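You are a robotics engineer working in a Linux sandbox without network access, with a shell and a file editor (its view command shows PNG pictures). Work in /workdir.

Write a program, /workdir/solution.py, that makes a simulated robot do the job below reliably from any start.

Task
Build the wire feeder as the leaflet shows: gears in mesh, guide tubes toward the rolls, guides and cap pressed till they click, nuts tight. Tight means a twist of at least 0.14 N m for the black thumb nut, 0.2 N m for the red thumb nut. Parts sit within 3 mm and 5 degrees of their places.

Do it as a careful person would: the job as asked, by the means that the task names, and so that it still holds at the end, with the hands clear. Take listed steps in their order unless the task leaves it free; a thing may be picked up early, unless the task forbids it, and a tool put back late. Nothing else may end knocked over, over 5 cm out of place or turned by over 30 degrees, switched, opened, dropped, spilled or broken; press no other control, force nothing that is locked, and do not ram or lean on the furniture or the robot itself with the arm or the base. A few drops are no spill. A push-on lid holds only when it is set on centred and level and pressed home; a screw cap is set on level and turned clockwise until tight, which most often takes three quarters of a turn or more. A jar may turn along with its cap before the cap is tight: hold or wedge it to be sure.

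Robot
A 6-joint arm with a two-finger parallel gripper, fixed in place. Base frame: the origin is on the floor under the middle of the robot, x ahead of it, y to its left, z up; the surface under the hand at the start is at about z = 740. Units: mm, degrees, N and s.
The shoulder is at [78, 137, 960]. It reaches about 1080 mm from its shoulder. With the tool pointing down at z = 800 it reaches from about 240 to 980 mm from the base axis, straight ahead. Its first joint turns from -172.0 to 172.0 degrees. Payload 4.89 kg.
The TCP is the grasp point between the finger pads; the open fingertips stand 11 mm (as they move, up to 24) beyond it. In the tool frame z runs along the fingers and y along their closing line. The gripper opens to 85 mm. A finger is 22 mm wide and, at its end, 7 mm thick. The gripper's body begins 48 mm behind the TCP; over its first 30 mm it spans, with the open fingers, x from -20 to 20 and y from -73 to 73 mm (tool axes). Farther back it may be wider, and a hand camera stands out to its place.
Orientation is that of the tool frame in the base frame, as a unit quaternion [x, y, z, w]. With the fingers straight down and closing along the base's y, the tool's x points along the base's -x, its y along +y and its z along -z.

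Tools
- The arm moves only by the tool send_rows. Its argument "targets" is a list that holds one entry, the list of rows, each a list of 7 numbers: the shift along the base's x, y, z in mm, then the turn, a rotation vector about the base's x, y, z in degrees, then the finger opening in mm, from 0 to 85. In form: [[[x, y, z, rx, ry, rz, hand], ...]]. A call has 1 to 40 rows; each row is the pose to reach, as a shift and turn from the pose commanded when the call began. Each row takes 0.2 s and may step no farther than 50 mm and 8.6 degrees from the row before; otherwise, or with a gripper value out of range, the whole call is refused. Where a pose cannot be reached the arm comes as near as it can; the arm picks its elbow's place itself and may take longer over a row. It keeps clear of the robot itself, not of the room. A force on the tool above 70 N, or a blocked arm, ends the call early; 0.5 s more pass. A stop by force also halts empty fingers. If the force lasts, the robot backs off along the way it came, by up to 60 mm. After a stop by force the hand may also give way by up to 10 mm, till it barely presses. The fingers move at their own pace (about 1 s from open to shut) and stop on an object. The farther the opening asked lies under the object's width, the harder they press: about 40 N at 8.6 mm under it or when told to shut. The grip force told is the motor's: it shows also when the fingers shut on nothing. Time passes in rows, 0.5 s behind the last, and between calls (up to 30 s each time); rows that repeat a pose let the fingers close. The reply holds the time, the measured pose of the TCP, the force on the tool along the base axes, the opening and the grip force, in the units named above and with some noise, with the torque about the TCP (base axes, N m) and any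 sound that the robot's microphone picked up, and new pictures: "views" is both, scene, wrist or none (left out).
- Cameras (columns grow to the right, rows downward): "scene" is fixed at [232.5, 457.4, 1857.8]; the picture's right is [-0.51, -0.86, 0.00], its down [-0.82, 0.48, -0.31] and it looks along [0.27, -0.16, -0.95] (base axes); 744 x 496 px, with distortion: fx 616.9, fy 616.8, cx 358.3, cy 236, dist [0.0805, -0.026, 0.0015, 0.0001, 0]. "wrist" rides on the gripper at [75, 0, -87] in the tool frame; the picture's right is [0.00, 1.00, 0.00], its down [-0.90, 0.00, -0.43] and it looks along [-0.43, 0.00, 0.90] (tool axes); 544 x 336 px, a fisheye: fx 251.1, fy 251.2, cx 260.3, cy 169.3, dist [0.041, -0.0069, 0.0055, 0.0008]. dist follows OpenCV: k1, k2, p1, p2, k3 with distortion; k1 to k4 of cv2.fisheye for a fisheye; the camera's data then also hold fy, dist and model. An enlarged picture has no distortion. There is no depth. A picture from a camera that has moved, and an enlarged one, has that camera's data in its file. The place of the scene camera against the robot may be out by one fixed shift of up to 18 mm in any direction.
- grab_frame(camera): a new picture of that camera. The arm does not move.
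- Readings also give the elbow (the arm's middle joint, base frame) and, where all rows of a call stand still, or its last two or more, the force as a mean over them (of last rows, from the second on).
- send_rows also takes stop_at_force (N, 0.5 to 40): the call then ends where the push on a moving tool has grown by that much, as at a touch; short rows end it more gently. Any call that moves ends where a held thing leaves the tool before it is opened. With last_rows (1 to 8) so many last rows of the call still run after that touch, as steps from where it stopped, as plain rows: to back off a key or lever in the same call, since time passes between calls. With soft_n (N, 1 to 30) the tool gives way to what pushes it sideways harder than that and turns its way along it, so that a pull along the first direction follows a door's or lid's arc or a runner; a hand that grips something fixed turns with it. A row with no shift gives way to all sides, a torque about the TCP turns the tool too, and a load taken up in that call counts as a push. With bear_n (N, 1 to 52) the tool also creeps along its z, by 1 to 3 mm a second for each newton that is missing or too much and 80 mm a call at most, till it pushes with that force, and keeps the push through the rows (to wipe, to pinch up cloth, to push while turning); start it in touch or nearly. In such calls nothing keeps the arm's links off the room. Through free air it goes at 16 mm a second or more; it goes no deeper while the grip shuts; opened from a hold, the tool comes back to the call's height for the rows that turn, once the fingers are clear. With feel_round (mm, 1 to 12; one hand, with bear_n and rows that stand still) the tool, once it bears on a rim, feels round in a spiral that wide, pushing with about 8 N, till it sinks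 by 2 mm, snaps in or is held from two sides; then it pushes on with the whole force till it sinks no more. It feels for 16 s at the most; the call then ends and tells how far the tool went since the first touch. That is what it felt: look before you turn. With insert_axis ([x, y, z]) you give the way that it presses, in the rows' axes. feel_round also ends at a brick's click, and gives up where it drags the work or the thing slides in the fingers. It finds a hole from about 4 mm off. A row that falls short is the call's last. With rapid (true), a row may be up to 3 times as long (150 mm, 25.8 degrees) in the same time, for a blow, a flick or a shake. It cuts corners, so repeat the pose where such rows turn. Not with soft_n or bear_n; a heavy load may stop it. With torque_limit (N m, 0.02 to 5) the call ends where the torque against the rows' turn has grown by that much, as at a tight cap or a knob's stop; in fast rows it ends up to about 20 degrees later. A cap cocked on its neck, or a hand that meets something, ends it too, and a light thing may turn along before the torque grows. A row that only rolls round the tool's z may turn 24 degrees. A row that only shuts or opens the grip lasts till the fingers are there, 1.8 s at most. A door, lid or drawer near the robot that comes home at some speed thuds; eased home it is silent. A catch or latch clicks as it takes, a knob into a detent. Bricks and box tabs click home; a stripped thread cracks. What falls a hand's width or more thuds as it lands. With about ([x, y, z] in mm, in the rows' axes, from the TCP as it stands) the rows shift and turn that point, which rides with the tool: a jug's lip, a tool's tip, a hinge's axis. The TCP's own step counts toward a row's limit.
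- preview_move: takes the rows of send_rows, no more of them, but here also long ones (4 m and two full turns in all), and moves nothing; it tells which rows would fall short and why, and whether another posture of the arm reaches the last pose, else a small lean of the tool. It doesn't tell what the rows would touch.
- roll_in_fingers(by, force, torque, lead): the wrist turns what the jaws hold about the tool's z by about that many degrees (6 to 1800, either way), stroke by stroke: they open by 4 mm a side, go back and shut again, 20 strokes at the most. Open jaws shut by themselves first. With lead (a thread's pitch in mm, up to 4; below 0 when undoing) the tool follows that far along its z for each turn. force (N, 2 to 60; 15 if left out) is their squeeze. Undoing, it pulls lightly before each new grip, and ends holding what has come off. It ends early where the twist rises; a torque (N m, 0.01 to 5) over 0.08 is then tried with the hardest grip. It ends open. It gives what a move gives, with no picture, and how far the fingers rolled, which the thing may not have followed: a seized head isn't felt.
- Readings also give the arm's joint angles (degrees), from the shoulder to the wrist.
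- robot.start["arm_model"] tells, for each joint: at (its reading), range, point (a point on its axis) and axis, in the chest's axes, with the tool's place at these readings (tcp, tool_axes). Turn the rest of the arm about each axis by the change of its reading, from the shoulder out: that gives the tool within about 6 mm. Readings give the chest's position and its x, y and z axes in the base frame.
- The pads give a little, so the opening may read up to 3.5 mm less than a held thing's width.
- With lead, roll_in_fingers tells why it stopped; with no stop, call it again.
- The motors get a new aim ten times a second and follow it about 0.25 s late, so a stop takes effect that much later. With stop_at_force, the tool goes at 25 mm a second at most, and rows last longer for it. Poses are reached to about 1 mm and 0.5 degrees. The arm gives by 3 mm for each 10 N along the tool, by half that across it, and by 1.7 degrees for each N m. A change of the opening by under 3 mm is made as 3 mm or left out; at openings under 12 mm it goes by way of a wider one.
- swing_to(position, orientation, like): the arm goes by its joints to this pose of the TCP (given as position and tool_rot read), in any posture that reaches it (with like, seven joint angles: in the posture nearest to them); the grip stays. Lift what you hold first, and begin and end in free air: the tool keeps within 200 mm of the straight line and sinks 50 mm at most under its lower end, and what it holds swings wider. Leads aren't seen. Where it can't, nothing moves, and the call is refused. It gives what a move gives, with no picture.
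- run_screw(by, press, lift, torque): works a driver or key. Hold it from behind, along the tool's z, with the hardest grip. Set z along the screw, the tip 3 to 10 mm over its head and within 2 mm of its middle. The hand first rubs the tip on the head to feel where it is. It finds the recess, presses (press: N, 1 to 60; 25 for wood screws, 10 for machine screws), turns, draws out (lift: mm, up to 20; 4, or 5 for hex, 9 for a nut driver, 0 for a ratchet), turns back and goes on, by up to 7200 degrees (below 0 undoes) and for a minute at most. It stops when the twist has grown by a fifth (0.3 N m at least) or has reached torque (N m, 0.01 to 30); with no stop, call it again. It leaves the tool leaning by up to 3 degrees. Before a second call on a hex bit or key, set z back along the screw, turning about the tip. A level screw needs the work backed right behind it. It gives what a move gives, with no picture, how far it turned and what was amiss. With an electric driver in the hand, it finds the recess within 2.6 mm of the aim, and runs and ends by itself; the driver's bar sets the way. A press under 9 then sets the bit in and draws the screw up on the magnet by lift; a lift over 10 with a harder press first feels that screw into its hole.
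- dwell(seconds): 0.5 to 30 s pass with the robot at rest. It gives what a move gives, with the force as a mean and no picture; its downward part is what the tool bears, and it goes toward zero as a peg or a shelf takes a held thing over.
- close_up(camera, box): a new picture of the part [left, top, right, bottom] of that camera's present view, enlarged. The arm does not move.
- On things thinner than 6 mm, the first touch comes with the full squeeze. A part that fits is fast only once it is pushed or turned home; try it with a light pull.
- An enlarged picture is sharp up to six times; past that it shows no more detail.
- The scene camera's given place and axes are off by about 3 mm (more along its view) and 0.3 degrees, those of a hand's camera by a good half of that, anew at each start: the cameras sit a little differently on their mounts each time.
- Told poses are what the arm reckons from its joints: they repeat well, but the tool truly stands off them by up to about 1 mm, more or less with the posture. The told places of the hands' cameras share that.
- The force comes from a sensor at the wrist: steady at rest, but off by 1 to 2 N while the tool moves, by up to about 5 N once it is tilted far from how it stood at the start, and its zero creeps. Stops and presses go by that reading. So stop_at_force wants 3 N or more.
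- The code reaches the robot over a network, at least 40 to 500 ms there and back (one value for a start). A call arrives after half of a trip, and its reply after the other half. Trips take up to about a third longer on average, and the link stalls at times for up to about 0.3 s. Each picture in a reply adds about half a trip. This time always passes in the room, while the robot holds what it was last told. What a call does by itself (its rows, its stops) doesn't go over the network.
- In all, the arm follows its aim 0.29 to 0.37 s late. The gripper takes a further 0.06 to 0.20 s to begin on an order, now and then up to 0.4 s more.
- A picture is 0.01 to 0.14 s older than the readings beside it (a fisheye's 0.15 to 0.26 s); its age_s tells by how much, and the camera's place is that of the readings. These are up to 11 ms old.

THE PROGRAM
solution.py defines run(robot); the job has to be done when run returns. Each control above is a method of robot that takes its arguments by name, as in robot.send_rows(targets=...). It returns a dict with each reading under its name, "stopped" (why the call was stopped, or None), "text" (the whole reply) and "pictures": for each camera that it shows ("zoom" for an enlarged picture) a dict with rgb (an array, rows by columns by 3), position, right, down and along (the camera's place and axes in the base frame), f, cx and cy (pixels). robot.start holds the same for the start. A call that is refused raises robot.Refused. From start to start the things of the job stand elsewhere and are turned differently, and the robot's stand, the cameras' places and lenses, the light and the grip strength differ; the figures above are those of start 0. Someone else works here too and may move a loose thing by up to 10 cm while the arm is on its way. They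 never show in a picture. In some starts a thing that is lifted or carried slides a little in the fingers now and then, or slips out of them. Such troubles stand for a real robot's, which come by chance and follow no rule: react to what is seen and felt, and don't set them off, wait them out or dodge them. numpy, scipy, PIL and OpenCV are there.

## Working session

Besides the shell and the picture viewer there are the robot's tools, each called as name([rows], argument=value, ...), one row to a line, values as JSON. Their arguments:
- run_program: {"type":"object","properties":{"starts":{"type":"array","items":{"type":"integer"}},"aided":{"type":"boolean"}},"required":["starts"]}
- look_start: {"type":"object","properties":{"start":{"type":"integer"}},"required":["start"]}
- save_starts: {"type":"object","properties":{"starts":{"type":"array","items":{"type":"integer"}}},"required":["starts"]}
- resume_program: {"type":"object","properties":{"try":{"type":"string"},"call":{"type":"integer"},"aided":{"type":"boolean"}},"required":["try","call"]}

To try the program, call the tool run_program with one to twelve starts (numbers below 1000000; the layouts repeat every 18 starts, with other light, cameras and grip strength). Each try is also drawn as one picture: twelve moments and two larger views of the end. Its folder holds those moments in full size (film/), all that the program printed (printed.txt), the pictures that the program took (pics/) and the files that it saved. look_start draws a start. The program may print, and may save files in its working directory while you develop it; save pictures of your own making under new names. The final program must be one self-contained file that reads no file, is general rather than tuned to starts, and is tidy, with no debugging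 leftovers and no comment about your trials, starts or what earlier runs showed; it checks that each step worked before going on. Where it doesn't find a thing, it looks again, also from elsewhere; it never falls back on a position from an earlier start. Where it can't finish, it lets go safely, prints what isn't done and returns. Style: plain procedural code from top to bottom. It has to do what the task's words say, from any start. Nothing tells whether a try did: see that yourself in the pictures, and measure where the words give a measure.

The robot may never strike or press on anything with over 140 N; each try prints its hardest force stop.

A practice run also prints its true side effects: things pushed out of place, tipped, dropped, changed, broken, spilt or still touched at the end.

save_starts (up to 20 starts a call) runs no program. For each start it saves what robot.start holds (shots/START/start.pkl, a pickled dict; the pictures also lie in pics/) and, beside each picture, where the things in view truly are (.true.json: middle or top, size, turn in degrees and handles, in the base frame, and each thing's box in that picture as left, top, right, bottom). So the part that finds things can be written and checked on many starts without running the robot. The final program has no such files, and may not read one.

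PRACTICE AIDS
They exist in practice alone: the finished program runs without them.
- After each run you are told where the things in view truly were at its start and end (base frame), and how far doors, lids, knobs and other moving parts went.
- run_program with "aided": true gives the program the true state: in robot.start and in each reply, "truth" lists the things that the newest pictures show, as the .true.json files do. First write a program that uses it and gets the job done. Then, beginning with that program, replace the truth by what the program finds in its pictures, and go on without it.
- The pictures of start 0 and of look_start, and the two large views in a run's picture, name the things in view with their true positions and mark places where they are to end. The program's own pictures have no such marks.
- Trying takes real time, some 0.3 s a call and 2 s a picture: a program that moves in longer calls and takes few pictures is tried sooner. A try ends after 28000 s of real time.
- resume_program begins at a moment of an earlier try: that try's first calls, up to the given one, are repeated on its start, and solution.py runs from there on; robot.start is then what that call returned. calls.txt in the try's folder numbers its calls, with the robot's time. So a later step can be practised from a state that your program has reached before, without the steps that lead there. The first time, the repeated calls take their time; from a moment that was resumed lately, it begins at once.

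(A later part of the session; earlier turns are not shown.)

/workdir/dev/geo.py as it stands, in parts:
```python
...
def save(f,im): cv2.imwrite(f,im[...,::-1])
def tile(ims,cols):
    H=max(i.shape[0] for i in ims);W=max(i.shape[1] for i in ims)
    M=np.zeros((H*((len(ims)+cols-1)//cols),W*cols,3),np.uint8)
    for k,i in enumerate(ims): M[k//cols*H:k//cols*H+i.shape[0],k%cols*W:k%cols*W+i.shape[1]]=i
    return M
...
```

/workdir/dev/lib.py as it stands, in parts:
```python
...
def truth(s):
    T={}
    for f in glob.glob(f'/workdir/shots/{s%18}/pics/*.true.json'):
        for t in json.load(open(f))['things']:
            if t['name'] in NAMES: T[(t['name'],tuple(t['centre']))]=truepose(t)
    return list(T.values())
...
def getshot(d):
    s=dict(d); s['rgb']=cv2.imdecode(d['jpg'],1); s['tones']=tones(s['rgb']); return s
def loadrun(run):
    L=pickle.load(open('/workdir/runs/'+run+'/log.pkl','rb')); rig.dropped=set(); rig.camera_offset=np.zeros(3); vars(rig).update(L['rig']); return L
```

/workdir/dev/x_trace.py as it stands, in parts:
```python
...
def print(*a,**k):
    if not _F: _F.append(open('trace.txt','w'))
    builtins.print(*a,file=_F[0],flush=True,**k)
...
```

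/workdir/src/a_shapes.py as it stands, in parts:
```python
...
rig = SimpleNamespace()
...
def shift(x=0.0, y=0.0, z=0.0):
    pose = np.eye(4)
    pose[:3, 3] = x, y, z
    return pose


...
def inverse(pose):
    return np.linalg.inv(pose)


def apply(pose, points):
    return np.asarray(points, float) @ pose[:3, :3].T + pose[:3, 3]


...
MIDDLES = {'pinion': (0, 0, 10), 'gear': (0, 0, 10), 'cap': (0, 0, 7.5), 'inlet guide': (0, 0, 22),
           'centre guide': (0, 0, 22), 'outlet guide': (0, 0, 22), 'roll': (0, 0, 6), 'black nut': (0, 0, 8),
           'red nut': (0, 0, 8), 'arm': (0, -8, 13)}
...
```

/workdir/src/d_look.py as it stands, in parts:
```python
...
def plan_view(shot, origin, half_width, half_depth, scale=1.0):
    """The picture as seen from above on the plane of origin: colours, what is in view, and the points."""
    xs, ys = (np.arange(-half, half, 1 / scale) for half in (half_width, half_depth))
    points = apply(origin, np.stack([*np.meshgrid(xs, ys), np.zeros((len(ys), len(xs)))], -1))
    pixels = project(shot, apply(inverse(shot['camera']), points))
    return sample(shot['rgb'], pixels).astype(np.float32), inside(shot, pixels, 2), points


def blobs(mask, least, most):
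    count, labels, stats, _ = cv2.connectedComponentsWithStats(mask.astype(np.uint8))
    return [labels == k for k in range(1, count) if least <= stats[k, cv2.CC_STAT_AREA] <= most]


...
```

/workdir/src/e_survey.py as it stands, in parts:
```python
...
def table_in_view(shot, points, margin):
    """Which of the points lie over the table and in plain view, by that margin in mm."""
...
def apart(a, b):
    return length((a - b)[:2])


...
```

```bash
cd /workdir; cat src/f_grip.py
```

```text
# ---------------------------------------------------------------- taking hold

def pinches(point, angles, width, attitude=np.eye(4), leans=(0,)):
    """Holds round a point of a part, at which the fingertips end: the tool's pose in the part's frame, and the width."""
    holds = []
    for angle in angles:
        for lean in leans:
            aside = 6.5 * np.clip(lean / 30, -1, 1)
            rise = (11 - abs(aside)) * abs(np.sin(np.radians(lean)))
            tips = shift(*point) @ attitude @ shift(z=rise) @ turn(z=angle) @ turn(y=lean) @ shift(x=-aside)
            holds.append(SimpleNamespace(tool=tips @ DOWN @ shift(z=-fingertip(width)), width=width,
                                         risk=0.15 * abs(lean)))
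    return holds


ALL_ROUND = range(0, 360, 15)
CROSSWISE = (90, 270)
LEANS = (0, 15, -15, 30, -30, 45, -45)
STEEP = 0.57  # the cosine of the most that the hand may lean


def fitting_holds(kind, leans=(0,)):
    """The holds with which a part can be put in its seat."""
    if 'guide' in kind:
        return pinches((0, 0, 30), CROSSWISE, 12, leans=leans)
    point, angles, width = {'pinion': ((0, 0, 10), ALL_ROUND, 16), 'gear': ((0, 0, 10), range(0, 360, 90), 15),
                            'cap': ((0, 0, 3), ALL_ROUND, 18), 'roll': ((0, 0, 2), ALL_ROUND, 37),
                            'arm': ((0, 2, 6), CROSSWISE, 30)}.get(kind, ((0, 0, 8), ALL_ROUND, 26))
    return pinches(point, angles, width, leans=leans)


def clasps(point, angles, width, half_breadth, half_height, attitude=np.eye(4)):
    """Holds from all round the closing line on two opposite faces of a part, deep ones and shallow ones."""
    holds = []
    for lean in range(0, 360, 15):
        corner = half_breadth * abs(np.sin(np.radians(lean))) + half_height * abs(np.cos(np.radians(lean)))
        for overlap in (14, 10, 7, 5):
            tool = turn(y=lean) @ shift(z=corner - overlap) @ DOWN @ shift(z=-fingertip(width))
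            holds += [SimpleNamespace(tool=shift(*point) @ attitude @ turn(z=angle) @ tool, width=width,
                                      risk=6 + 30 / overlap) for angle in angles]
    return holds


@cache
def carrying_holds(kind):
    """All holds with which a part can be lifted."""
    holds, ends = fitting_holds(kind, LEANS), turn(x=90)
    if 'guide' in kind:
        for side in (-1, 1):
            holds += pinches((0, side, 31), CROSSWISE, 12, turn(x=-45 * side))
            holds += pinches((0, -7 * side, 8), CROSSWISE, 12, turn(x=-90 * side), LEANS)
            holds += pinches((0, -7 * side, 22), (0, 180), 44, turn(x=-90 * side), LEANS)
        for height in (9, 35):
            holds += clasps((0, 0, height), CROSSWISE, 12, 9, 9) + clasps((0, 0, height), (0, 180), 18, 6, 9)
        holds += clasps((0, 0, 22), (0, 180), 44, 6, 9, ends) + clasps((0, 0, 22), (0, 180), 18, 6, 9)
    elif kind == 'arm':
        holds += pinches((0, -8.3, 6), (0, 180), 75.5, leans=LEANS)
        holds += clasps((0, 0, 11), CROSSWISE, 30, 11, 11) + clasps((0, 14, 11), (0, 180), 21.5, 11, 11, ends)
    elif kind == 'gear':
        holds += pinches((0, 0, 1.5), ALL_ROUND, 44, leans=LEANS) + clasps((0, 0, 4), range(0, 360, 18), 44, 0, 4)
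        holds += clasps((0, 0, 14), range(0, 360, 90), 15, 7, 6)
    elif kind == 'pinion':
        holds += clasps((0, 0, 4), ALL_ROUND, 28, 0, 4) + clasps((0, 0, 14), ALL_ROUND, 16, 0, 5.5)
    else:
        height, width = 2 * MIDDLES[kind][2], holds[0].width
        holds += clasps((0, 0, height - 6), ALL_ROUND, width, 0, 6) + clasps(MIDDLES[kind], (0, 180), height, 7, 7, ends)
    body = part_blocks(kind, np.eye(4))
    return [hold for hold in holds if clearance(carried(hold.tool, hand_balls(wide(hold))), body) > 0.3]


@cache
def ways_upright(kind):
    """Each stance of a part with the holds that it admits and the number of moves that it is from upright."""
    holds = carrying_holds(kind)
    tools = np.array([hold.tool for hold in holds])
    hands = np.array([carried(hold.tool, hand_balls(wide(hold))) for hold in holds])
    stances = []
    for attitude in [stance(tilt, side) for tilt, sides in STANCES[kind].items() for side in sides]:
        up = attitude[2, :3]
        floor = (SHAPES[kind]['edges'][:, :3] @ up).min()
        admits = (tools[:, :3, 2] @ up < -STEEP) & ((hands[..., :3] @ up - hands[..., 3]).min(1) > floor)
        admits &= np.abs(tools[:, :3, 1] @ up) < 0.2
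        stances.append(SimpleNamespace(attitude=attitude, admits=admits, moves=0 if up[2] > 0.99 else 9))
    for _ in range(3):
        for one in stances:
            one.moves = min([one.moves] + [other.moves + 1 for other in stances if (one.admits & other.admits).any()])
    return sorted(stances, key=lambda one: one.moves)


def wide(hold):
    """The opening with which the fingers come to a hold and leave it."""
    return min(hold.width + 9, 85)


def backed(tool, distance):
    return tool @ shift(z=-distance)


def room_for(hold, pose, things):
    """How much room the hand has as it comes to this hold on a part, or leaves it; below zero where it cannot."""
    tool = pose @ hold.tool
    if tool[2, 2] > -STEEP or not (reachable(tool) and reachable(backed(tool, 40))):
        return -1.0
    least = np.inf
    for distance in (0, 12, 25, 40):
        least = min(least, room(backed(tool, distance), hand_balls(wide(hold)), things))
        if least < 0:
            break
    return least


def plan_fitting(kind, pose, seat, things):
    """The hold, and the pose on the plate, that leave most room for a part that lies at the pose; or None."""
    best, best_score = None, -np.inf
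    for hold in fitting_holds(kind):
        here = room_for(hold, pose, things)
        if here < 1.5 or pose[2, 2] < 0.9:
            continue
        roll = posture(pose @ hold.tool)[1]
        for goal in [seat.pose @ turn(z=angle) for angle in range(0, 360, seat.period)]:
            goal_roll = posture(rig.plate @ goal @ hold.tool)[1]
            score = min(here, 10) - 0.01 * abs(roll) - 0.02 * abs(goal_roll - roll) - 0.02 * abs(goal_roll)
            if score + 6 > best_score:
                there = room_for(hold, rig.plate @ goal, things)
                if there > 0.3 and score + min(there, 6) > best_score:
                    best, best_score = (hold, goal), score + min(there, 6)
    return best


def free_spots(near, things):
    """Clear places on the table within easy reach, the nearest first."""
    spots = [apply(rig.bench, [x, y, -PLATE_HEIGHT]) for x in range(-520, 521, 20) for y in range(-260, 121, 20)]
    spots = [spot for spot in spots if 450 < apart(spot, rig.shoulder) < 800]
    rooms = [min(clearance(np.array([[*spot, 0]]), things), 80) for spot in spots]
    order = np.argsort([apart(spot, near) - 8 * free for spot, free in zip(spots, rooms)])
    return [spots[k] for k in order]


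def plan_parking(part, hold, target, seat, spots, things):
    """A pose on the table, in the target stance, where this hold can leave the part and the next can take it."""
    holds = carrying_holds(part.kind)
    onward = [target.admits & other.admits for other in ways_upright(part.kind) if other.moves < target.moves]
    onward = sorted([holds[k] for k in np.flatnonzero(np.any(onward, 0))], key=lambda hold: hold.risk)[:12]
    roll = posture(part.pose @ hold.tool)[1]
    for spot in spots:
        poses = [resting(part.kind, turn(z=yaw) @ target.attitude, spot) for yaw in range(0, 360, 20)]
        poses.sort(key=lambda pose: abs(posture(pose @ hold.tool)[1] - roll) - 0.5 * posture(pose @ hold.tool)[0])
        for pose in [pose for pose in poses if room_for(hold, pose, things) > 1.9]:
            if any(room_for(other, pose, things) > 1.9 for other in onward):
                return pose
            if target.moves == 0 and plan_fitting(part.kind, pose, seat, things):
                return pose
    return None


def plan_moving(part, seat):
    """A hold, and a pose on the table that is as near to upright as one move can bring the part; or None."""
    things = obstacles(without=part)
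    spots = free_spots(middle_of(part), things)[:30:6]
    rooms = np.array([room_for(hold, part.pose, things) for hold in carrying_holds(part.kind)])
    costs = [hold.risk + 5 * (part.pose @ hold.tool)[2, 2] + 10 * abs((part.pose @ hold.tool)[2, 1])
             for hold in carrying_holds(part.kind)] - rooms.clip(0, 6)
    for moves in range(4):
        options = [(costs[k], k, target) for target in ways_upright(part.kind) if target.moves == moves
                   for k in np.flatnonzero(target.admits & (rooms > 1.5))]
        for _, k, target in sorted(options, key=lambda option: option[0])[:8]:
            hold = carrying_holds(part.kind)[k]
            pose = plan_parking(part, hold, target, seat, spots, things)
            if pose is not None:
                return hold, pose
    return None


def holding():
    """Whether the fingers still stand on what they took."""
    return rig.held is not None and -4.5 < rig.gap - rig.held.hold.width < 3


def lift(distance):
    return glide(drawn_in(rig.aim, rig.aim[2, 3] + distance), step=15)


def pick(part, hold):
    """Takes the part up after a last look at it; tells whether it is in the hand."""
    rig.opening = wide(hold)
    part.close = False
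    if not travel(backed(part.pose @ hold.tool, 40)):
        return False
    shot = snapshot(middle_of(part), 45)
    pose, share = refit(shot, part.kind, part.pose, 4.2)
    if share < 0.55:
        return False
    if on_table(part) and not is_tilted(pose):
        twin = best_twin(shot, part.kind, pose, 0.15)
        if length(difference(twin, pose)[3:]) > 10:
            part.pose, part.close = twin, True
            return False
    tool = pose @ hold.tool
    if follow(between(rig.aim, tool, 5) + [tool], stop_at_force=6)['stopped']:
        glide(backed(tool, 40))
        return False
    rig.held = SimpleNamespace(kind=part.kind, hold=hold, grip=inverse(rig.tool) @ pose)
    set_opening(0)
    if not holding():
        let_go()
        return False
    rig.loose = [other for other in rig.loose if other is not part]
    lift(32)
    return holding()


def measure_grip():
    """Finds how the part now lies in the fingers, where it may have slid; tells whether the picture confirms it."""
    held = rig.held
    shape, middle = SHAPES[held.kind], MIDDLES[held.kind]
    shot = snapshot(apply(rig.tool @ held.grip, middle), 42)
    axes, expected = shot['tool'], shot['tool'] @ held.grip
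    pivot = shift(*apply(axes, [0, 0, fingertip(rig.gap) - 4]))
    tilted = [pivot @ turn(*angle * axes[:3, 1]) @ inverse(pivot) @ expected for angle in range(-30, 31, 3)]
    best, best_score = None, 0.45
    for poses, most_slide, tilt, doubt in (([expected], 1, 0, 0), ([expected], 9, 0, 0.08), (tilted, 9, 4, 0.3)):
        slides = [(0, y, z) for y in np.arange(-1.4, 1.5, 0.7) for z in np.arange(-0.7, most_slide, 0.7)]
        pose, _ = search(shot, shape, poses, slides @ axes[:3, :3].T, 0.7)
        spread = [0.05 + tilt / 8, 1, 2, tilt / 4, tilt, 2 if PERIODS[held.kind] else 0]
        pose, share = fit(shot, shape, pose, spread, FINE[2:], axes=axes, about=middle)
        if share - doubt > best_score:
            best, best_score = pose, share - doubt
    if best is not None:
        held.grip = inverse(axes) @ best
    return best is not None


def let_go(distance=40):
    """Opens the fingers a little and draws them back."""
    set_opening(wide(rig.held.hold))
    rig.held = None
    glide(drawn_in(backed(rig.aim, distance), 0), step=15)


def lower(goal, force=5.0, step=2.5):
    """Goes toward the goal till something touches."""
    return follow(between(rig.aim, goal, step), stop_at_force=force)


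def set_down(pose):
    """Puts the held part down on the table in this pose, and lets go only once it stands there."""
    held = rig.held
    if not travel(shift(z=32) @ pose @ inverse(held.grip)) or not holding():
        return False
    measure_grip()
    tool = pose @ inverse(held.grip)
    if not lower(shift(z=7) @ tool, step=5)['stopped']:
        lower(shift(z=-7) @ tool, 4.0, 1.5)
    if not holding():
        return False
    if rig.tool[2, 3] > tool[2, 3] + 6:
        lift(32)
        return False
    let_go()
    rig.loose.append(SimpleNamespace(kind=held.kind, pose=pose, share=1.0, close=True))
    return True


def put_aside():
    """Puts the held part down at a free place, upright if the hold allows it."""
    held, things = rig.held, obstacles()
    stances = [one.attitude for one in ways_upright(held.kind)]
    for spot in free_spots(rig.tool[:3, 3], things)[:60:15]:
        poses = (resting(held.kind, turn(z=yaw) @ attitude, spot) for attitude in stances for yaw in range(0, 360, 30))
        pose = next((pose for pose in poses if room_for(held.hold, pose, things) > 1.5), None)
        if not holding() or pose is not None and set_down(pose):
            return
```

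```bash
cd /workdir; cat src/g_seat.py; cat dev/x_trace.py dev/x_main.py dev/build.py
```

```text
# ---------------------------------------------------------------- putting parts in their seats

MESH_YAW = 8.04
THREAD_START = 27.3
THREADS = {'black nut': (1.0, 0.14), 'red nut': (1.25, 0.2)}  # pitch, and the twist that counts as tight


def seat_for(kind, at, height, yaw=0.0, period=15, entry=POST_HEIGHT):
    """A seat: its pose on the plate, its symmetry, and the height at which the part's foot meets it."""
    return SimpleNamespace(kind=kind, pose=shift(*at, height) @ turn(z=yaw), period=period, entry=entry)


def leaflet_steps():
    return [seat_for('pinion', DRIVE, 1.5, period=90),
            seat_for('gear', SHAFTS[0], 1.5, MESH_YAW, 18), seat_for('gear', SHAFTS[1], 1.5, -MESH_YAW, 18),
            seat_for('cap', DRIVE, 21),
            seat_for('inlet guide', SOCKETS[0], -8, 0, 360, 0), seat_for('centre guide', SOCKETS[1], -8, 0, 180, 0),
            seat_for('outlet guide', SOCKETS[2], -8, 180, 360, 0),
            *[seat_for('roll', at, 9.5, period=90) for at in SHAFTS],
            *[seat_for('black nut', at, 21.5) for at in SHAFTS],
            *[seat_for('arm', at, 0, period=360) for at in STUDS],
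            *[seat_for('red nut', at, 21.5) for at in STUDS]]


def screens(without=None):
    """The solids that may hide a seat: the plate, the parts on it and the part in the hand."""
    shapes = [moved(SHAPES[part.kind], part.pose) for part in rig.fitted if part is not without]
    if rig.held is not None:
        shapes.append(moved(SHAPES[rig.held.kind], rig.tool @ rig.held.grip))
    return joined(moved(prism(oblong(200, 155), -PLATE_HEIGHT, -1.5, show=''), rig.plate), *shapes)['solids']


def follow_plate():
    """Measures the plate afresh, since the feeder may have crept; tells whether it is still about there."""
    shot = snapshot(rig.plate[:3, 3], 125)
    pose, share = fit(shot, PLATE, rig.plate, [1, 1, 0, 0, 0, 0.5], (3, 2) + FINE, screens())
    if share > 0.5:
        for part in rig.fitted:
            part.pose = pose @ inverse(rig.plate) @ part.pose
        rig.plate = pose
    return share > 0.5


def check_seat(shot, kind, goal):
    """The part as the picture shows it at or over this pose on the plate, and by how much it stands too high."""
    pose = rig.plate @ goal
    pose, _ = search(shot, SHAPES[kind], [pose], np.outer(np.arange(-2.1, 12, 0.7), [0, 0, 1]), 0.7, screens())
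    spread = [0.1, 0.1, 3, 0, 0, 3 if PERIODS[kind] else 0]
    pose, share = fit(shot, SHAPES[kind], pose, spread, FINE, screens(), rig.plate)
    return SimpleNamespace(kind=kind, pose=pose, share=share, close=True, high=(inverse(rig.plate @ goal) @ pose)[2, 3])


def confirm_seat(kind, goal):
    """Looks, if need be from other sides too, whether the part sits in its seat, and lists it as fitted or loose."""
    middle = apply(rig.plate @ goal, MIDDLES[kind])
    seen = [check_seat(snapshot(middle, 50), kind, goal)]
    for skip in (2, 5):
        shot = None if seen[-1].share > 0.6 and seen[-1].high < 2.6 else view(middle, 150, 50, ahead=25, skip=skip)
        if shot is not None:
            seen.append(check_seat(shot, kind, goal))
    part = max(seen, key=lambda part: part.share + 0.15 * (part.high < 2.6))
    if part.share < 0.45:
        rig.dropped.add(kind)
    else:
        (rig.fitted if part.high < 2.6 else rig.loose).append(part)
    return part.share >= 0.45 and part.high < 2.6


def height_held():
    """How high the foot of the held part stands over the plate."""
    return (inverse(rig.plate) @ rig.tool @ rig.held.grip)[2, 3]


def turned(tool, angle, axis):
    """The tool pose, turned round the upright through the origin of axis."""
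    pivot = shift(*axis[:3, 3])
    return pivot @ turn(z=angle) @ inverse(pivot) @ tool


def ease_in(seat, goal, depth):
    """Lowers the held part till its foot is within depth of the goal; feels for the way where it catches."""
    lower(shift(z=-2) @ rig.plate @ goal @ inverse(rig.held.grip))
    for reach in (0, 3, 0, 4.5):
        if not holding() or height_held() < goal[2, 3] + depth:
            break
        if reach:
            send([rig.aim] * 5, bear_n=10, feel_round=reach)
        else:
            swing = 6 if seat.kind in ('pinion', 'gear', 'roll') else 2
            send([turned(rig.aim, swing * np.sin(k * np.pi / 6), rig.plate @ goal) for k in range(13)], bear_n=7)
    return holding() and height_held() < goal[2, 3] + depth


def click_in(seat, goal):
    """Presses the held part home; tells whether it clicked, or is at least seen to stand deep in its seat."""
    clicks = rig.clicks
    if not ease_in(seat, goal, 4):
        return False
    for force in (26, 34):
        send([rig.aim] * 14, bear_n=force)
        if rig.clicks > clicks:
            return True
    send([rig.aim] * 5, bear_n=5)
    return holding() and measure_grip() and height_held() < goal[2, 3] + 3


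def press_from_above(seat):
    """Pushes a part home with the tips of the shut fingers."""
    top = apply(rig.plate @ seat.pose, [0, 0, 2 * MIDDLES[seat.kind][2]])
    tool = rig.aim.copy()
    tool[:3, 3] = top + [0, 0, fingertip(0)]
    set_opening(0)
    glide(shift(z=14) @ tool)
    lower(shift(z=-2) @ tool)
    send([rig.aim] * 16, bear_n=38)
    glide(shift(z=50) @ tool, step=15)


def stroke_range(tool_at):
    """The widest range of yaws through which the open fingers can turn round a nut."""
    balls, things = hand_balls(32), obstacles()
    yaws = posture(tool_at(0))[1] - np.arange(-160, 161, 4)
    clear = np.array([[room(tool_at(yaw), balls, things) > 0.5 for yaw in yaws]])
    runs = blobs(clear, 1, len(yaws)) or [~clear]
    return yaws[max(runs, key=np.sum)[0]][[0, -1]]


def tighten(seat):
    """Screws the held nut down clockwise, stroke by stroke, till it twice withstands well over its tight twist."""
    pitch, tight = THREADS[seat.kind]
    axis = rig.plate @ shift(*seat.pose[:2, 3])
    off_middle, height, snug, proofs = rig.held.grip[1, 3], THREAD_START, False, 0

    def tool_at(yaw, sunk=0.0):
        foot = max(height - sunk * pitch / 360, seat.pose[2, 3])
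        return axis @ shift(z=foot + 11.5) @ turn(z=yaw) @ DOWN @ shift(0, -off_middle, -fingertip(26))

    start = rig.aim.copy()
    first = [shift(z=-1 - angle * pitch / 360) @ turned(start, -angle, axis) for angle in range(0, 91, 10)]
    send(first, torque_limit=0.1)
    height -= pitch / 4
    for _ in range(60):
        begin, end = stroke_range(lambda yaw: tool_at(yaw, 320))
        now = begin + posture(tool_at(begin))[1] - posture(rig.tool)[1]
        back = [rig.aim] + [tool_at(yaw) for yaw in np.linspace(now, begin, int(abs(begin - now) / 22) + 2)]
        send(back + [tool_at(begin)] * 2, [32] * (len(back) + 1) + [0])
        if not holding():
            return False
        near_home = height < seat.pose[2, 3] + 1.5
        sweep, step = (min(begin - end, 40), 2) if snug else (begin - end, 8 if near_home else 20)
        angles = np.linspace(0, sweep, int(np.ceil(sweep / step)) + 1)[1:]
        roll = posture(rig.tool)[1]
        reply = send([tool_at(begin - angle, angle) for angle in angles], torque_limit=1.9 * tight if snug else 0.08)
        height -= (posture(rig.tool)[1] - roll) * pitch / 360
        proofs += snug and bool(reply['stopped'] or reply['moment'][2] > 1.4 * tight)
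        snug = bool(reply['stopped']) or reply['moment'][2] > 0.06
        if proofs == 2:
            return True
    return False


def install(seat, goal):
    """Carries the held part to its seat, puts it in and checks it; tells whether it sits there."""
    held = rig.held
    rise = seat.entry - seat.pose[2, 3]
    if seat.kind in THREADS:
        begin, _ = stroke_range(lambda yaw: rig.plate @ shift(*seat.pose[:2, 3], THREAD_START - 1) @ turn(z=yaw) @ DOWN
                                @ shift(z=-8 - fingertip(26)))
        goal = seat.pose @ turn(z=begin - heading((held.hold.tool @ inverse(DOWN))[:3, 0]))
    if not (travel(shift(z=rise + 14) @ rig.plate @ goal @ inverse(held.grip)) and holding()):
        return False
    if not (follow_plate() and measure_grip()):
        return False
    glide(shift(z=rise + 4) @ rig.plate @ goal @ inverse(held.grip))
    clicks, pressed = rig.clicks, seat.kind == 'cap' or 'guide' in seat.kind
    if seat.kind in THREADS:
        lower(shift(z=rise - 3) @ rig.plate @ goal @ inverse(held.grip), 4.0, 1.5)
        done = holding() and tighten(seat)
    else:
        done = click_in(seat, goal) if pressed else ease_in(seat, goal, 2.5)
    if not done:
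        glide(shift(z=rise + 14) @ rig.aim, step=5, stop_at_force=15)
        return False
    let_go()
    if pressed and rig.clicks == clicks:
        part = check_seat(snapshot(apply(rig.plate @ goal, MIDDLES[seat.kind]), 50), seat.kind, goal)
        if part.share > 0.6 and part.high < 4:
            press_from_above(seat)
    return confirm_seat(seat.kind, goal)


def look_for_dropped():
    """Looks for the part that has left the fingers."""
    kind, point = rig.held.kind, apply(rig.tool @ rig.held.grip, MIDDLES[rig.held.kind])
    print(f'The {kind} slipped out of the fingers.')
    rig.held = None
    rig.dropped.add(kind)
    lift(50)
    look_round(point)


def assemble(seat):
    """Fetches a part and puts it in the seat; tells whether that worked."""
    if seat.kind == 'roll':
        gear = min(rig.fitted, key=lambda part: apart(part.pose[:3, 3], (rig.plate @ seat.pose)[:3, 3]))
        seat.pose = shift(*seat.pose[:3, 3]) @ turn(z=heading((inverse(rig.plate) @ gear.pose)[:3, 0]))
    for _ in range(14):
        part = locate(seat.kind)
        if part is None:
            return False
        fitting = plan_fitting(part.kind, part.pose, seat, obstacles(without=part))
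        moving = None if fitting else plan_moving(part, seat)
        if fitting and pick(part, fitting[0]):
            for _ in range(2):
                if holding() and install(seat, fitting[1]):
                    return True
        elif moving and pick(part, moving[0]):
            if set_down(moving[1]) and 'guide' not in part.kind and part.pose[2, 2] < 0.99:
                rig.loose[-1].close = False
        elif not (fitting or moving):
            part.close = False
        if holding():
            put_aside()
        if holding():
            return False
        if rig.held is not None:
            look_for_dropped()
    return False


def retreat():
    """Raises the open hand clear of everything."""
    if rig.held is None:
        rig.opening = 85.0
    travel(drawn_in(rig.aim, rig.table + 300))


def run(robot):
    wake(robot)
    if not (find_feeder() and find_leaflet() and calibrate()):
        print('Nothing is fitted: the feeder and its leaflet could not be made out.')
        return
    survey()
    steps = leaflet_steps()
    while steps and assemble(steps[0]):
        steps.pop(0)
    retreat()
    print('Not fitted: ' + ', '.join(seat.kind for seat in steps) if steps else 'The wire feeder is built.')
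import pickle,time,functools
LOG=[]; DEPTH=[0]
import builtins
_F=[]
def print(*a,**k):
    if not _F: _F.append(open('trace.txt','w'))
    builtins.print(*a,file=_F[0],flush=True,**k)
def _r(v):
    if isinstance(v,np.ndarray):
        if v.shape==(4,4): return 'P(%s|%s)'%(' '.join('%.1f'%a for a in v[:3,3]),' '.join('%.1f'%a for a in rotvec(v)))
        return '['+' '.join('%.1f'%a for a in v.ravel()[:6])+']'
    if isinstance(v,SimpleNamespace): return '<'+' '.join('%s=%s'%(k,_r(a)) for k,a in vars(v).items() if k not in('tool','period','entry','hold'))+'>'
    if isinstance(v,(float,np.floating)): return '%.2f'%v
    if isinstance(v,dict): return 'dict'
    if isinstance(v,(list,tuple)): return '('+','.join(_r(a) for a in v[:3])+')'
    return str(v)
def _trace(name,args=True):
    f=globals()[name]
    def g(*a,**k):
        DEPTH[0]+=1; t=time.process_time()
        try: r=f(*a,**k)
        finally: DEPTH[0]-=1
        dt=time.process_time()-t
        print('#%d t%.0f'%(CALLS[0],rig.reply['t'])+' '*DEPTH[0],name,_r(a) if args else '','->',_r(r),'cpu%.0f'%dt if dt>3 else '')
        return r
    globals()[name]=g
CALLS=[0]
class _Robot:
    def __init__(s,robot): s.r=robot; s.start=robot.start; s.Refused=robot.Refused
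    def __getattr__(s,n):
        f=getattr(s.r,n)
        def g(**k):
            CALLS[0]+=1; r=f(**k)
            o={a:b for a,b in k.items() if a not in('targets',)}
            if n!='close_up' and ((o and list(o)!=['stop_at_force'] and o!={'torque_limit':0.08}) or r.get('stopped') or 'heard' in r['text'] or 'sound' in r['text'].lower() or 'short' in r['text']):
                extra=[l for l in r['text'].split('\n') if l.split(':')[0] not in('t','position','tool_rot','contact_force','moment','finger_gap','grip_force','joint angles','elbow','chest position','chest axes') and not l.startswith('joints allow')]
                extra=[l.split(';')[0].replace('the force on the tool changed by as much as was asked','force') for l in extra]
                loc=apply(inverse(rig.plate),r['position']) if rig.plate is not None else np.array(r['position'])
                print('   #%d'%CALLS[0],n,o,_r(loc),'F',r['contact_force'],'M',r['moment'],'gap',r['finger_gap'],'|',' / '.join(extra)[:400])
            return r
        return g
_snap=snapshot
def snapshot(target,radius):
    s=_snap(target,radius); d={k:v for k,v in s.items() if k not in('tones','rgb')}
    d.update(jpg=cv2.imencode('.png',s['rgb'])[1],call=CALLS[0],fits=[],gap=rig.gap); LOG.append(d); s['log']=d
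    return s
_fit=fit
def fit(shot,shape,pose,*a,**k):
    r=_fit(shot,shape,pose,*a,**k)
    if 'log' in shot: shot['log']['fits'].append(([n for n,v in SHAPES.items() if v is shape]+['other'],pose,r[0],r[1]))
    return r
_mg=measure_grip
def measure_grip():
    g=rig.held.grip.copy(); r=_mg(); m=MIDDLES[rig.held.kind]
    print('    grip change',_r(apply(rig.held.grip,m)-apply(g,m)),_r(rotvec(rig.held.grip@inverse(g))),'shares',' '.join('%.2f'%f[3] for f in LOG[-1]['fits']),'gap',rig.gap,'N',rig.reply['grip_force'],'' if r else 'BAD'); return r
_cs=check_seat
def check_seat(shot,kind,goal):
    r=_cs(shot,kind,goal); print('    seat',kind,_r(inverse(rig.plate@goal)@r.pose),'share %.2f'%r.share); return r
for n in 'find_feeder find_leaflet calibrate survey inspect look_round locate plan_moving pick set_down put_aside look_for_dropped ease_in press_from_above tighten install assemble'.split(): _trace(n,n in('locate','inspect'))
def dump(**k):
    st={a:b for a,b in vars(rig).items() if a not in('robot','reply','far_shots','lens')}
    pickle.dump(dict(log=LOG,rig=st,states=STATES,**k),open('log.pkl','wb'))

STATES={}
def keep():
    st={a:b for a,b in vars(rig).items() if a not in('robot','reply','far_shots','lens')}
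    st['lens']={a:b for a,b in rig.lens.items() if a!='rgb'}
    STATES[CALLS[0]]=pickle.dumps(st)
def restore(robot,blob,call):
    import base64
    rig.dropped=set(); rig.camera_offset=np.zeros(3); vars(rig).update(pickle.loads(base64.b64decode(blob))); rig.lens['rgb']=np.zeros((336,544,3),np.uint8)
    rig.robot=_Robot(robot); CALLS[0]=call; note(robot.start); print('resume offset',_r(inverse(rig.aim)@rig.tool)); rig.aim=rig.tool.copy()
_tr=travel
def travel(goal):
    a=rig.aim.copy(); c=CALLS[0]; r=_tr(goal)
    if not r: print('    TRAVEL FAILED',CALLS[0]-c,'calls; from',_r(a),'to',_r(goal),'at',_r(rig.tool),'reach %.0f roll %.0f'%posture(goal)[:2], rig.reply['text'].split('\n')[-1][:150])
    return r

_fp=follow_plate
def follow_plate():
    p=rig.plate.copy(); r=_fp(); print('    plate',_r(inverse(p)@rig.plate),'share %.2f'%LOG[-1]['fits'][-1][3]); return r

_lo=locate
def locate(kind):
    keep(); return _lo(kind)

_lg=let_go
def let_go(*a):
    e=inverse(rig.plate)@rig.tool@rig.held.grip
    if abs(e[0,3])<100 and abs(e[1,3])<78: print('    at let-go',rig.held.kind,_r(e),'F',rig.reply['contact_force'])
    return _lg(*a)
_ca=calibrate
def calibrate():
    r=_ca(); print('calib',_r(rig.plate),_r(rig.mount_error),_r(rig.camera_offset),_r(rig.mount)); return r
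_run=run
def run(robot):
    try: _run(_Robot(robot))
    finally: dump(); builtins.print('fitted',len(rig.fitted),'dropped',rig.dropped)
import glob,sys
src=''.join(open(f).read() for f in sorted(glob.glob('/workdir/src/[a-y]_*.py')))
for f in sys.argv[1:]: src+='\n\n'+open(f).read()
open('/workdir/solution.py','w').write(src)
compile(src,'solution.py','exec')
```

```bash
cd /workdir; python3 dev/build.py; cat dev/lib.py dev/t14.py dev/t16.py dev/show.py dev/resume.py dev/x_r1.py
```

```text
import sys,glob,pickle,json,os,time
import numpy as np
np.set_printoptions(suppress=True,linewidth=200,precision=2)
exec(''.join(open(f).read() for f in sorted(glob.glob('/workdir/src/[a-y]_*.py'))))
from geo import tile,save
def mkshot(c):
    T=np.eye(4); T[:3,:3]=np.array([c['right'],c['down'],c['along']]).T; T[:3,3]=c['position']
    return dict(camera=T,f=c['f'],centre=np.array([c['cx'],c['cy']],np.float32),rgb=c['rgb'],tones=tones(c['rgb']),screens=[])
def overlay(shot,items,gain=1,up=1,txt=None,screens=()):
    im=(255*(shot['rgb']/255.)**(1/gain)).astype(np.uint8)
    if up!=1: im=cv2.resize(im,None,fx=up,fy=up,interpolation=cv2.INTER_AREA if up<1 else cv2.INTER_CUBIC)
    for shape,pose in items:
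        for u in edges_in_view(shot,shape,pose,screens)[1]:
            cv2.circle(im,tuple(int(round(((v+.5)*up-.5)*8)) for v in u),6,(255,0,255),-1,cv2.LINE_AA,3)
    if txt: cv2.putText(im,txt,(3,14),0,.45,(0,255,0),1,cv2.LINE_AA)
    return im
NAMES={'black pinion':'pinion','cream gear':'gear','steel feed roll':'roll','green pressure arm':'arm','black thumb nut':'black nut','red thumb nut':'red nut','white inlet guide':'inlet guide','blue centre guide':'centre guide','brass outlet guide':'outlet guide','yellow shaft cap':'cap'}
def truepose(t):
    k=NAMES[t['name']]; T=shift(*t['centre'][:2],740)@turn(z=t['yaw'])
    if k=='arm': T=T@shift(0,8,0)
    if 'guide' in k:
        T=T@shift(0,22,9)@turn(x=90)
        if k=='inlet guide': T=T@shift(-11,0,0)
        if k=='outlet guide': T=T@turn(z=180)@shift(-11,0,0)
    return k,T
def truth(s):
    T={}
    for f in glob.glob(f'/workdir/shots/{s%18}/pics/*.true.json'):
        for t in json.load(open(f))['things']:
            if t['name'] in NAMES: T[(t['name'],tuple(t['centre']))]=truepose(t)
    return list(T.values())
def load(run):
    L=pickle.load(open(run+'/log.pkl','rb'))
    for s in L['leaf']+L['survey']:
        s['tones']=tones(s['rgb']); s['camera']=s['told']@L['err']
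    rig.plate=L['plate']; rig.table=rig.plate[2,3]-59; rig.loose=[]; rig.fitted=[]; rig.held=None; rig.leaflet=None
    return L
SURV=['runs/009_start9','runs/009_start3','runs/010_start19','runs/010_start25','runs/010_start30','runs/010_start33']
def crop(s,items,at,r=45,size=200,txt=None,gain=1.3):
    c=apply(inverse(s['camera']),at); u=project(s,c); k=size/(2*r*s['f']/c[2])
    M=np.array([[k,0,size/2-k*u[0]],[0,k,size/2-k*u[1]]])
    d=dict(s,rgb=cv2.warpAffine(s['rgb'],M,(size,size),flags=cv2.INTER_CUBIC),f=s['f']*k,centre=(M@np.r_[s['centre'],1]).astype(np.float32))
    return overlay(d,items,gain,txt=txt)
def getshot(d):
    s=dict(d); s['rgb']=cv2.imdecode(d['jpg'],1); s['tones']=tones(s['rgb']); return s
def loadrun(run):
    L=pickle.load(open('/workdir/runs/'+run+'/log.pkl','rb')); rig.dropped=set(); rig.camera_offset=np.zeros(3); vars(rig).update(L['rig']); return L
from lib import *
# replay all survey/inspect shots of runs, list what is found against the truth at the start
for run in sys.argv[1:]:
    L=loadrun(run); T=truth(int(run.split('start')[1])); first=min(L['states'])
    rig.fitted=[]; rig.held=None
    for d in L['log']:
        if d['radius'] in(230,80,170) and d['call']>18 and (d['call']<=first or d['radius']==80):
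            s=getshot(d); t=time.process_time(); F=parts_in(s,[],[]); out=[]
            for p in F:
                k,P=min(T,key=lambda q:apart(apply(q[1],MIDDLES[q[0]]),middle_of(p))); e=apart(apply(P,MIDDLES[k]),middle_of(p))
                out.append('%s%s %.2f/%.0f'%('' if k==p.kind and e<6 else '!!',p.kind[:6],p.share,e))
            print(d['call'],d['radius'],'%.1fs'%(time.process_time()-t),', '.join(out))
from lib import *
L=loadrun('025_start28'); ims=[]
for d in L['log']:
    if d['radius']==230 and d['call']>18:
        s=getshot(d); at=np.array([835,133,748.])
        if inside(s,project(s,apply(inverse(s['camera']),at))) and length(s['target']-at)<150:
            p=recognise(s,'pinion',at); ims.append(crop(s,[],at,70,250,'%d %.2f'%(d['call'],p.share)))
            print(d['call'],table_in_view(s,at[None],0),table_in_view(s,at[None],18),[(k[0],np.round(q[:2]-at[:2])) for k,q in patches(s) if apart(q,at)<80])
ims=ims[:6]
L=loadrun('025_start9')
for d in L['log']:
    if 150<=d['call']<=172 and d['radius']<60:
        s=getshot(d); f=d['fits'][-1]; print(d['call'],[round(f[3],2) for f in d['fits']])
        ims.append(crop(s,[(SHAPES['centre guide'],f[2])] if d['call']<160 else [],d['target'],40,250,'%d'%d['call']))
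        if d['call']in(157,): ims.append(crop(s,[],d['target'],40,250))
save('pics/v.png',tile(ims,6))
from lib import *
L=pickle.load(open(sys.argv[1]+'/log.pkl','rb'))
size=int(os.environ.get('SZ',300)); ims=[]
def getshot(d):
    s=dict(d); s['rgb']=cv2.imdecode(d['jpg'],1); s['tones']=tones(s['rgb']); return s
sel=[]
for a in sys.argv[2:]:
    if '-' in a: lo,hi=map(int,a.split('-')); sel+=[d for d in L['log'] if lo<=d['call']<=hi]
    else: sel+=[d for d in L['log'] if d['call']==int(a)]
for d in sel:
    s=getshot(d); fits=[f for f in d['fits'] if f[0][0]!='other']
    if d['radius']>60:
        best=[]
        for f in sorted(fits,key=lambda f:-f[3]):
            if all(length((f[2]-g[2])[:2,3])>30 for g in best): best.append(f)
        fits=best
    else: fits=fits[-1:]
    if os.environ.get('RAW'): fits=[]
    ims.append(overlay(s,[(SHAPES[f[0][0]],f[2]) for f in fits],1.3,size/s['rgb'].shape[1],'#%d '%d['call']+' '.join('%s %.2f'%(f[0][0][:7],f[3]) for f in fits)))
save('pics/v.png',tile(ims,min(len(ims),1500//size)))
import sys,pickle,base64,subprocess
run,call,body=sys.argv[1],int(sys.argv[2]),sys.argv[3]
S=pickle.load(open('runs/%s/log.pkl'%run,'rb'))['states']
open('dev/x_state.py','w').write('BLOB=%r\nCALL=%d\nCOUNT=%d\n'%(base64.b64encode(S[call]),call,int(sys.argv[4]) if len(sys.argv)>4 else 99))
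subprocess.run(['python3','dev/build.py','dev/x_trace.py','dev/x_state.py',body])
def run(robot):
    restore(robot,BLOB,CALL)
    try:
        for seat in leaflet_steps()[len(rig.fitted):][:COUNT]:
            if not assemble(seat): break
        keep()
    finally: dump(); builtins.print(len(rig.fitted),list(STATES))
```

View /workdir/start0/pics/000_scene.png

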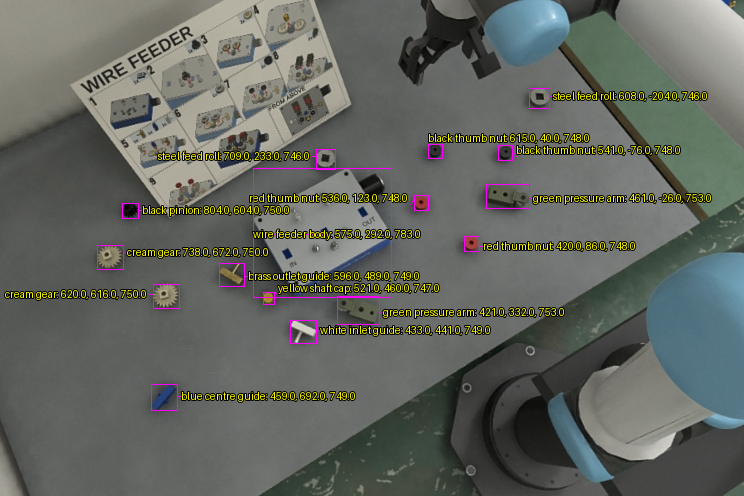

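```bash
cd /workdir; python3 dev/t16.py; python3 dev/t14.py 025_start28 | cut -c1-220 | head -30
```

```text
27 [ True] [ True] [('pinion', array([-17.,  19.])), ('pinion', array([-17.,  21.])), ('roll', array([-16.,  27.]))]
45 [ True] [ True] [('pinion', array([-18.,  22.])), ('pinion', array([-19.,  25.])), ('roll', array([-17.,  29.]))]
57 [ True] [ True] [('pinion', array([-15.,  16.])), ('pinion', array([-16.,  20.])), ('roll', array([-15.,  27.]))]
69 [ True] [ True] [('pinion', array([-18.,  23.])), ('pinion', array([-19.,  25.])), ('roll', array([-18.,  30.]))]
83 [ True] [ True] [('pinion', array([-18.,  23.])), ('pinion', array([-19.,  25.])), ('roll', array([-18.,  30.]))]
95 [ True] [ True] [('pinion', array([-16.,  18.])), ('pinion', array([-16.,  21.])), ('roll', array([-15.,  27.]))]
107 [ True] [ True] [('pinion', array([-18.,  22.])), ('pinion', array([-19.,  25.])), ('roll', array([-17.,  29.]))]
151 [0.91, 0.91, 0.8, 0.8, 0.83, 1.0, 0.83, 0.07, 0.83, 0.07]
157 [0.63, 0.69]
168 [0.16]
170 [0.23]
172 [0.16]
21 230 6.4s centre 0.90/0, black  0.90/1, outlet 0.70/1
23 230 1.9s gear 0.86/0, gear 0.84/1
25 230 4.8s inlet  0.91/2, gear 0.84/1
27 230 4.4s outlet 0.96/1, cap 0.85/1
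29 230 11.4s black  0.95/0, red nu 0.90/2, roll 0.85/0, arm 0.79/0, red nu 0.73/1, arm 0.71/1
31 230 8.5s black  0.96/1, black  0.96/1, roll 0.90/1, roll 0.87/1, arm 0.85/0, arm 0.78/2
33 80 0.7s black  0.75/1
35 80 2.2s black  0.96/2, roll 0.86/1, black  0.80/1
37 80 1.1s outlet 0.93/1, cap 0.75/1
75 80 1.7s arm 0.74/0
```

View /workdir/pics/v.png

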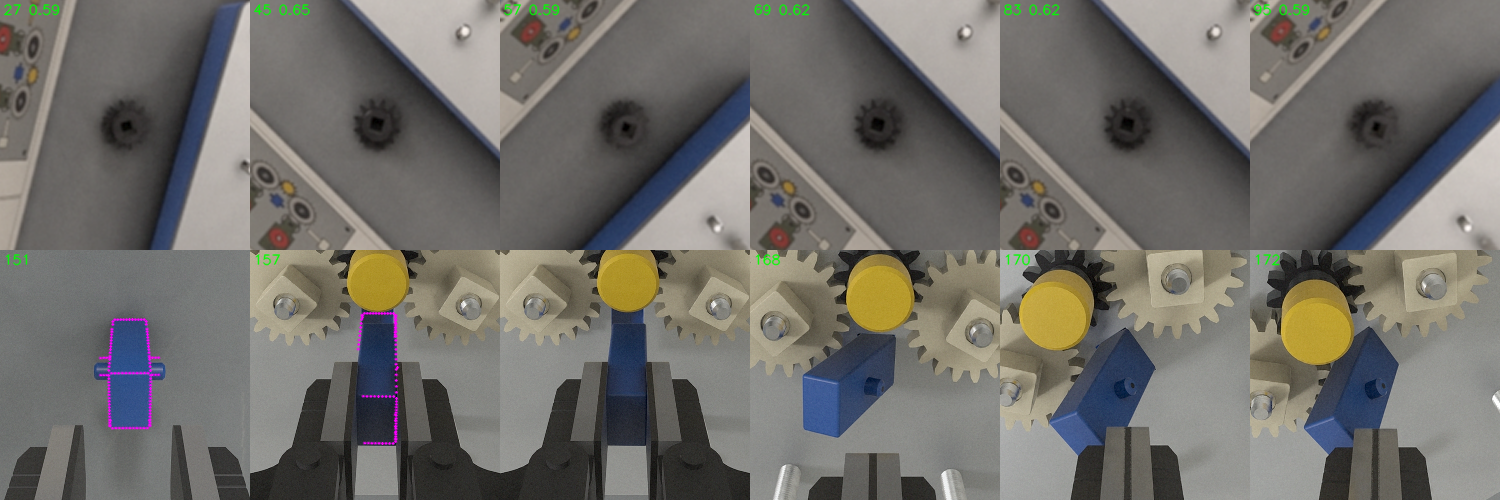

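```bash
cd /workdir; cat > dev/t21.py <<'E'
from lib import *
def outlines(shot,thr=0.035):
    image, _, points = plan_view(shot, shift(*shot['target'][:2], rig.table + 12), *[1.4 * shot['radius']] * 2)
    seen = table_in_view(shot, points.reshape(-1, 3), 0).reshape(image.shape[:2])
    level=np.log(image+8)
    fine=cv2.GaussianBlur(level,(0,0),1.2)-cv2.GaussianBlur(level,(0,0),3)
    e=np.abs(fine).max(2)*(cv2.erode(seen.astype(np.uint8),np.ones((11,11)))>0)
    mask=cv2.morphologyEx((e>thr).astype(np.uint8),cv2.MORPH_CLOSE,np.ones((9,9)))
    return e,mask,[points[b].mean(0) for b in blobs(mask,120,6000)]
ims=[]
for run in sys.argv[1:]:
    L=loadrun(run); T=truth(int(run.split('start')[1])); first=min(L['states'])
    rig.fitted=[]; rig.held=None; res={}; false=[]
    for d in L['log']:
        if d['radius']==230 and 18<d['call']<=first:
            s=getshot(d); e,mask,P=outlines(s)
            M=[apply(q[1],MIDDLES[q[0]]) for q in T]
            for i,m in enumerate(M):
                if apart(m,s['target'])<1.4*230-25 and table_in_view(s,m[None],18)[0]:
                    res.setdefault(i,[]).append(min([apart(p,m) for p in P]+[99]))
            false+=[np.round(apply(inverse(rig.bench),p)[:2]).astype(int).tolist() for p in P if min(apart(p,m) for m in M)>24]
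            if len(ims)<12 and run in(sys.argv[1],sys.argv[2]): ims.append(cv2.resize(np.dstack([np.clip(e*2500,0,255)]*2+[mask*120]).astype(np.uint8),(250,250),interpolation=cv2.INTER_AREA))
    print(run,' '.join('%s:%s'%(T[i][0][:3],'/'.join('%.0f'%a for a in v)) for i,v in res.items()),'FALSE',false)
save('pics/v.png',tile(ims,6))
E
python3 dev/t21.py 025_start28 025_start9 025_start4 025_start7 025_start20 025_start23 023_start1 022_start15
```

```text
025_start28 bla:4 out:5 gea:2/1 gea:0 cen:2 inl:3 pin:4 arm:7/4 bla:3 red:2 rol:1 rol:1 arm:3 FALSE [[151, 180]]
025_start9 gea:4/9 rol:1/3 gea:2 red:4 inl:4/2 cen:3/2 out:5 cap:2 pin:2 rol:4 arm:7 red:4/3 bla:2 bla:1 FALSE [[-129, -136], [-6, 88]]
025_start4 gea:0 arm:1 cen:2 cap:2 gea:2 out:3/3 pin:1 inl:10 arm:3/3 red:0 bla:2 red:1/1 FALSE [[-275, 258], [-21, 88], [162, 244]]
025_start7 bla:4 inl:2/4 cen:3 pin:6 gea:1/3 cap:3 gea:3/4 out:9/5 rol:4 bla:4 red:3 rol:3 arm:92 FALSE [[188, 21], [-52, -144], [164, 163]]
025_start20 inl:7 cap:2 pin:2 gea:2 gea:5 cen:4/1 out:3 rol:6/2 rol:2 arm:7/11 red:2/1 bla:2/3 arm:2 bla:1 FALSE [[-21, 89], [-318, 134], [223, 217]]
025_start23 red:1 bla:4/1 gea:3/6 inl:4 pin:0 gea:3 cen:3 out:2 cap:3 rol:5/2 arm:3/4 bla:0 rol:1 arm:5 red:1 FALSE [[253, 211]]
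023_start1 rol:3 rol:1/4 red:1 cen:8/1 pin:4/7 inl:5 out:3 gea:3 arm:17/3 gea:8 red:1/4 cap:3 arm:4 bla:4 bla:3 FALSE [[-33, 89], [238, 239]]
022_start15 rol:1 red:2/1 pin:3 gea:3/3 cen:2 gea:3 out:2 rol:3 arm:1/13 arm:2/14 bla:3 bla:3 red:2 FALSE [[44, 184], [235, 80], [177, -29], [-14, 90], [278, 295], [163, 184]]
```

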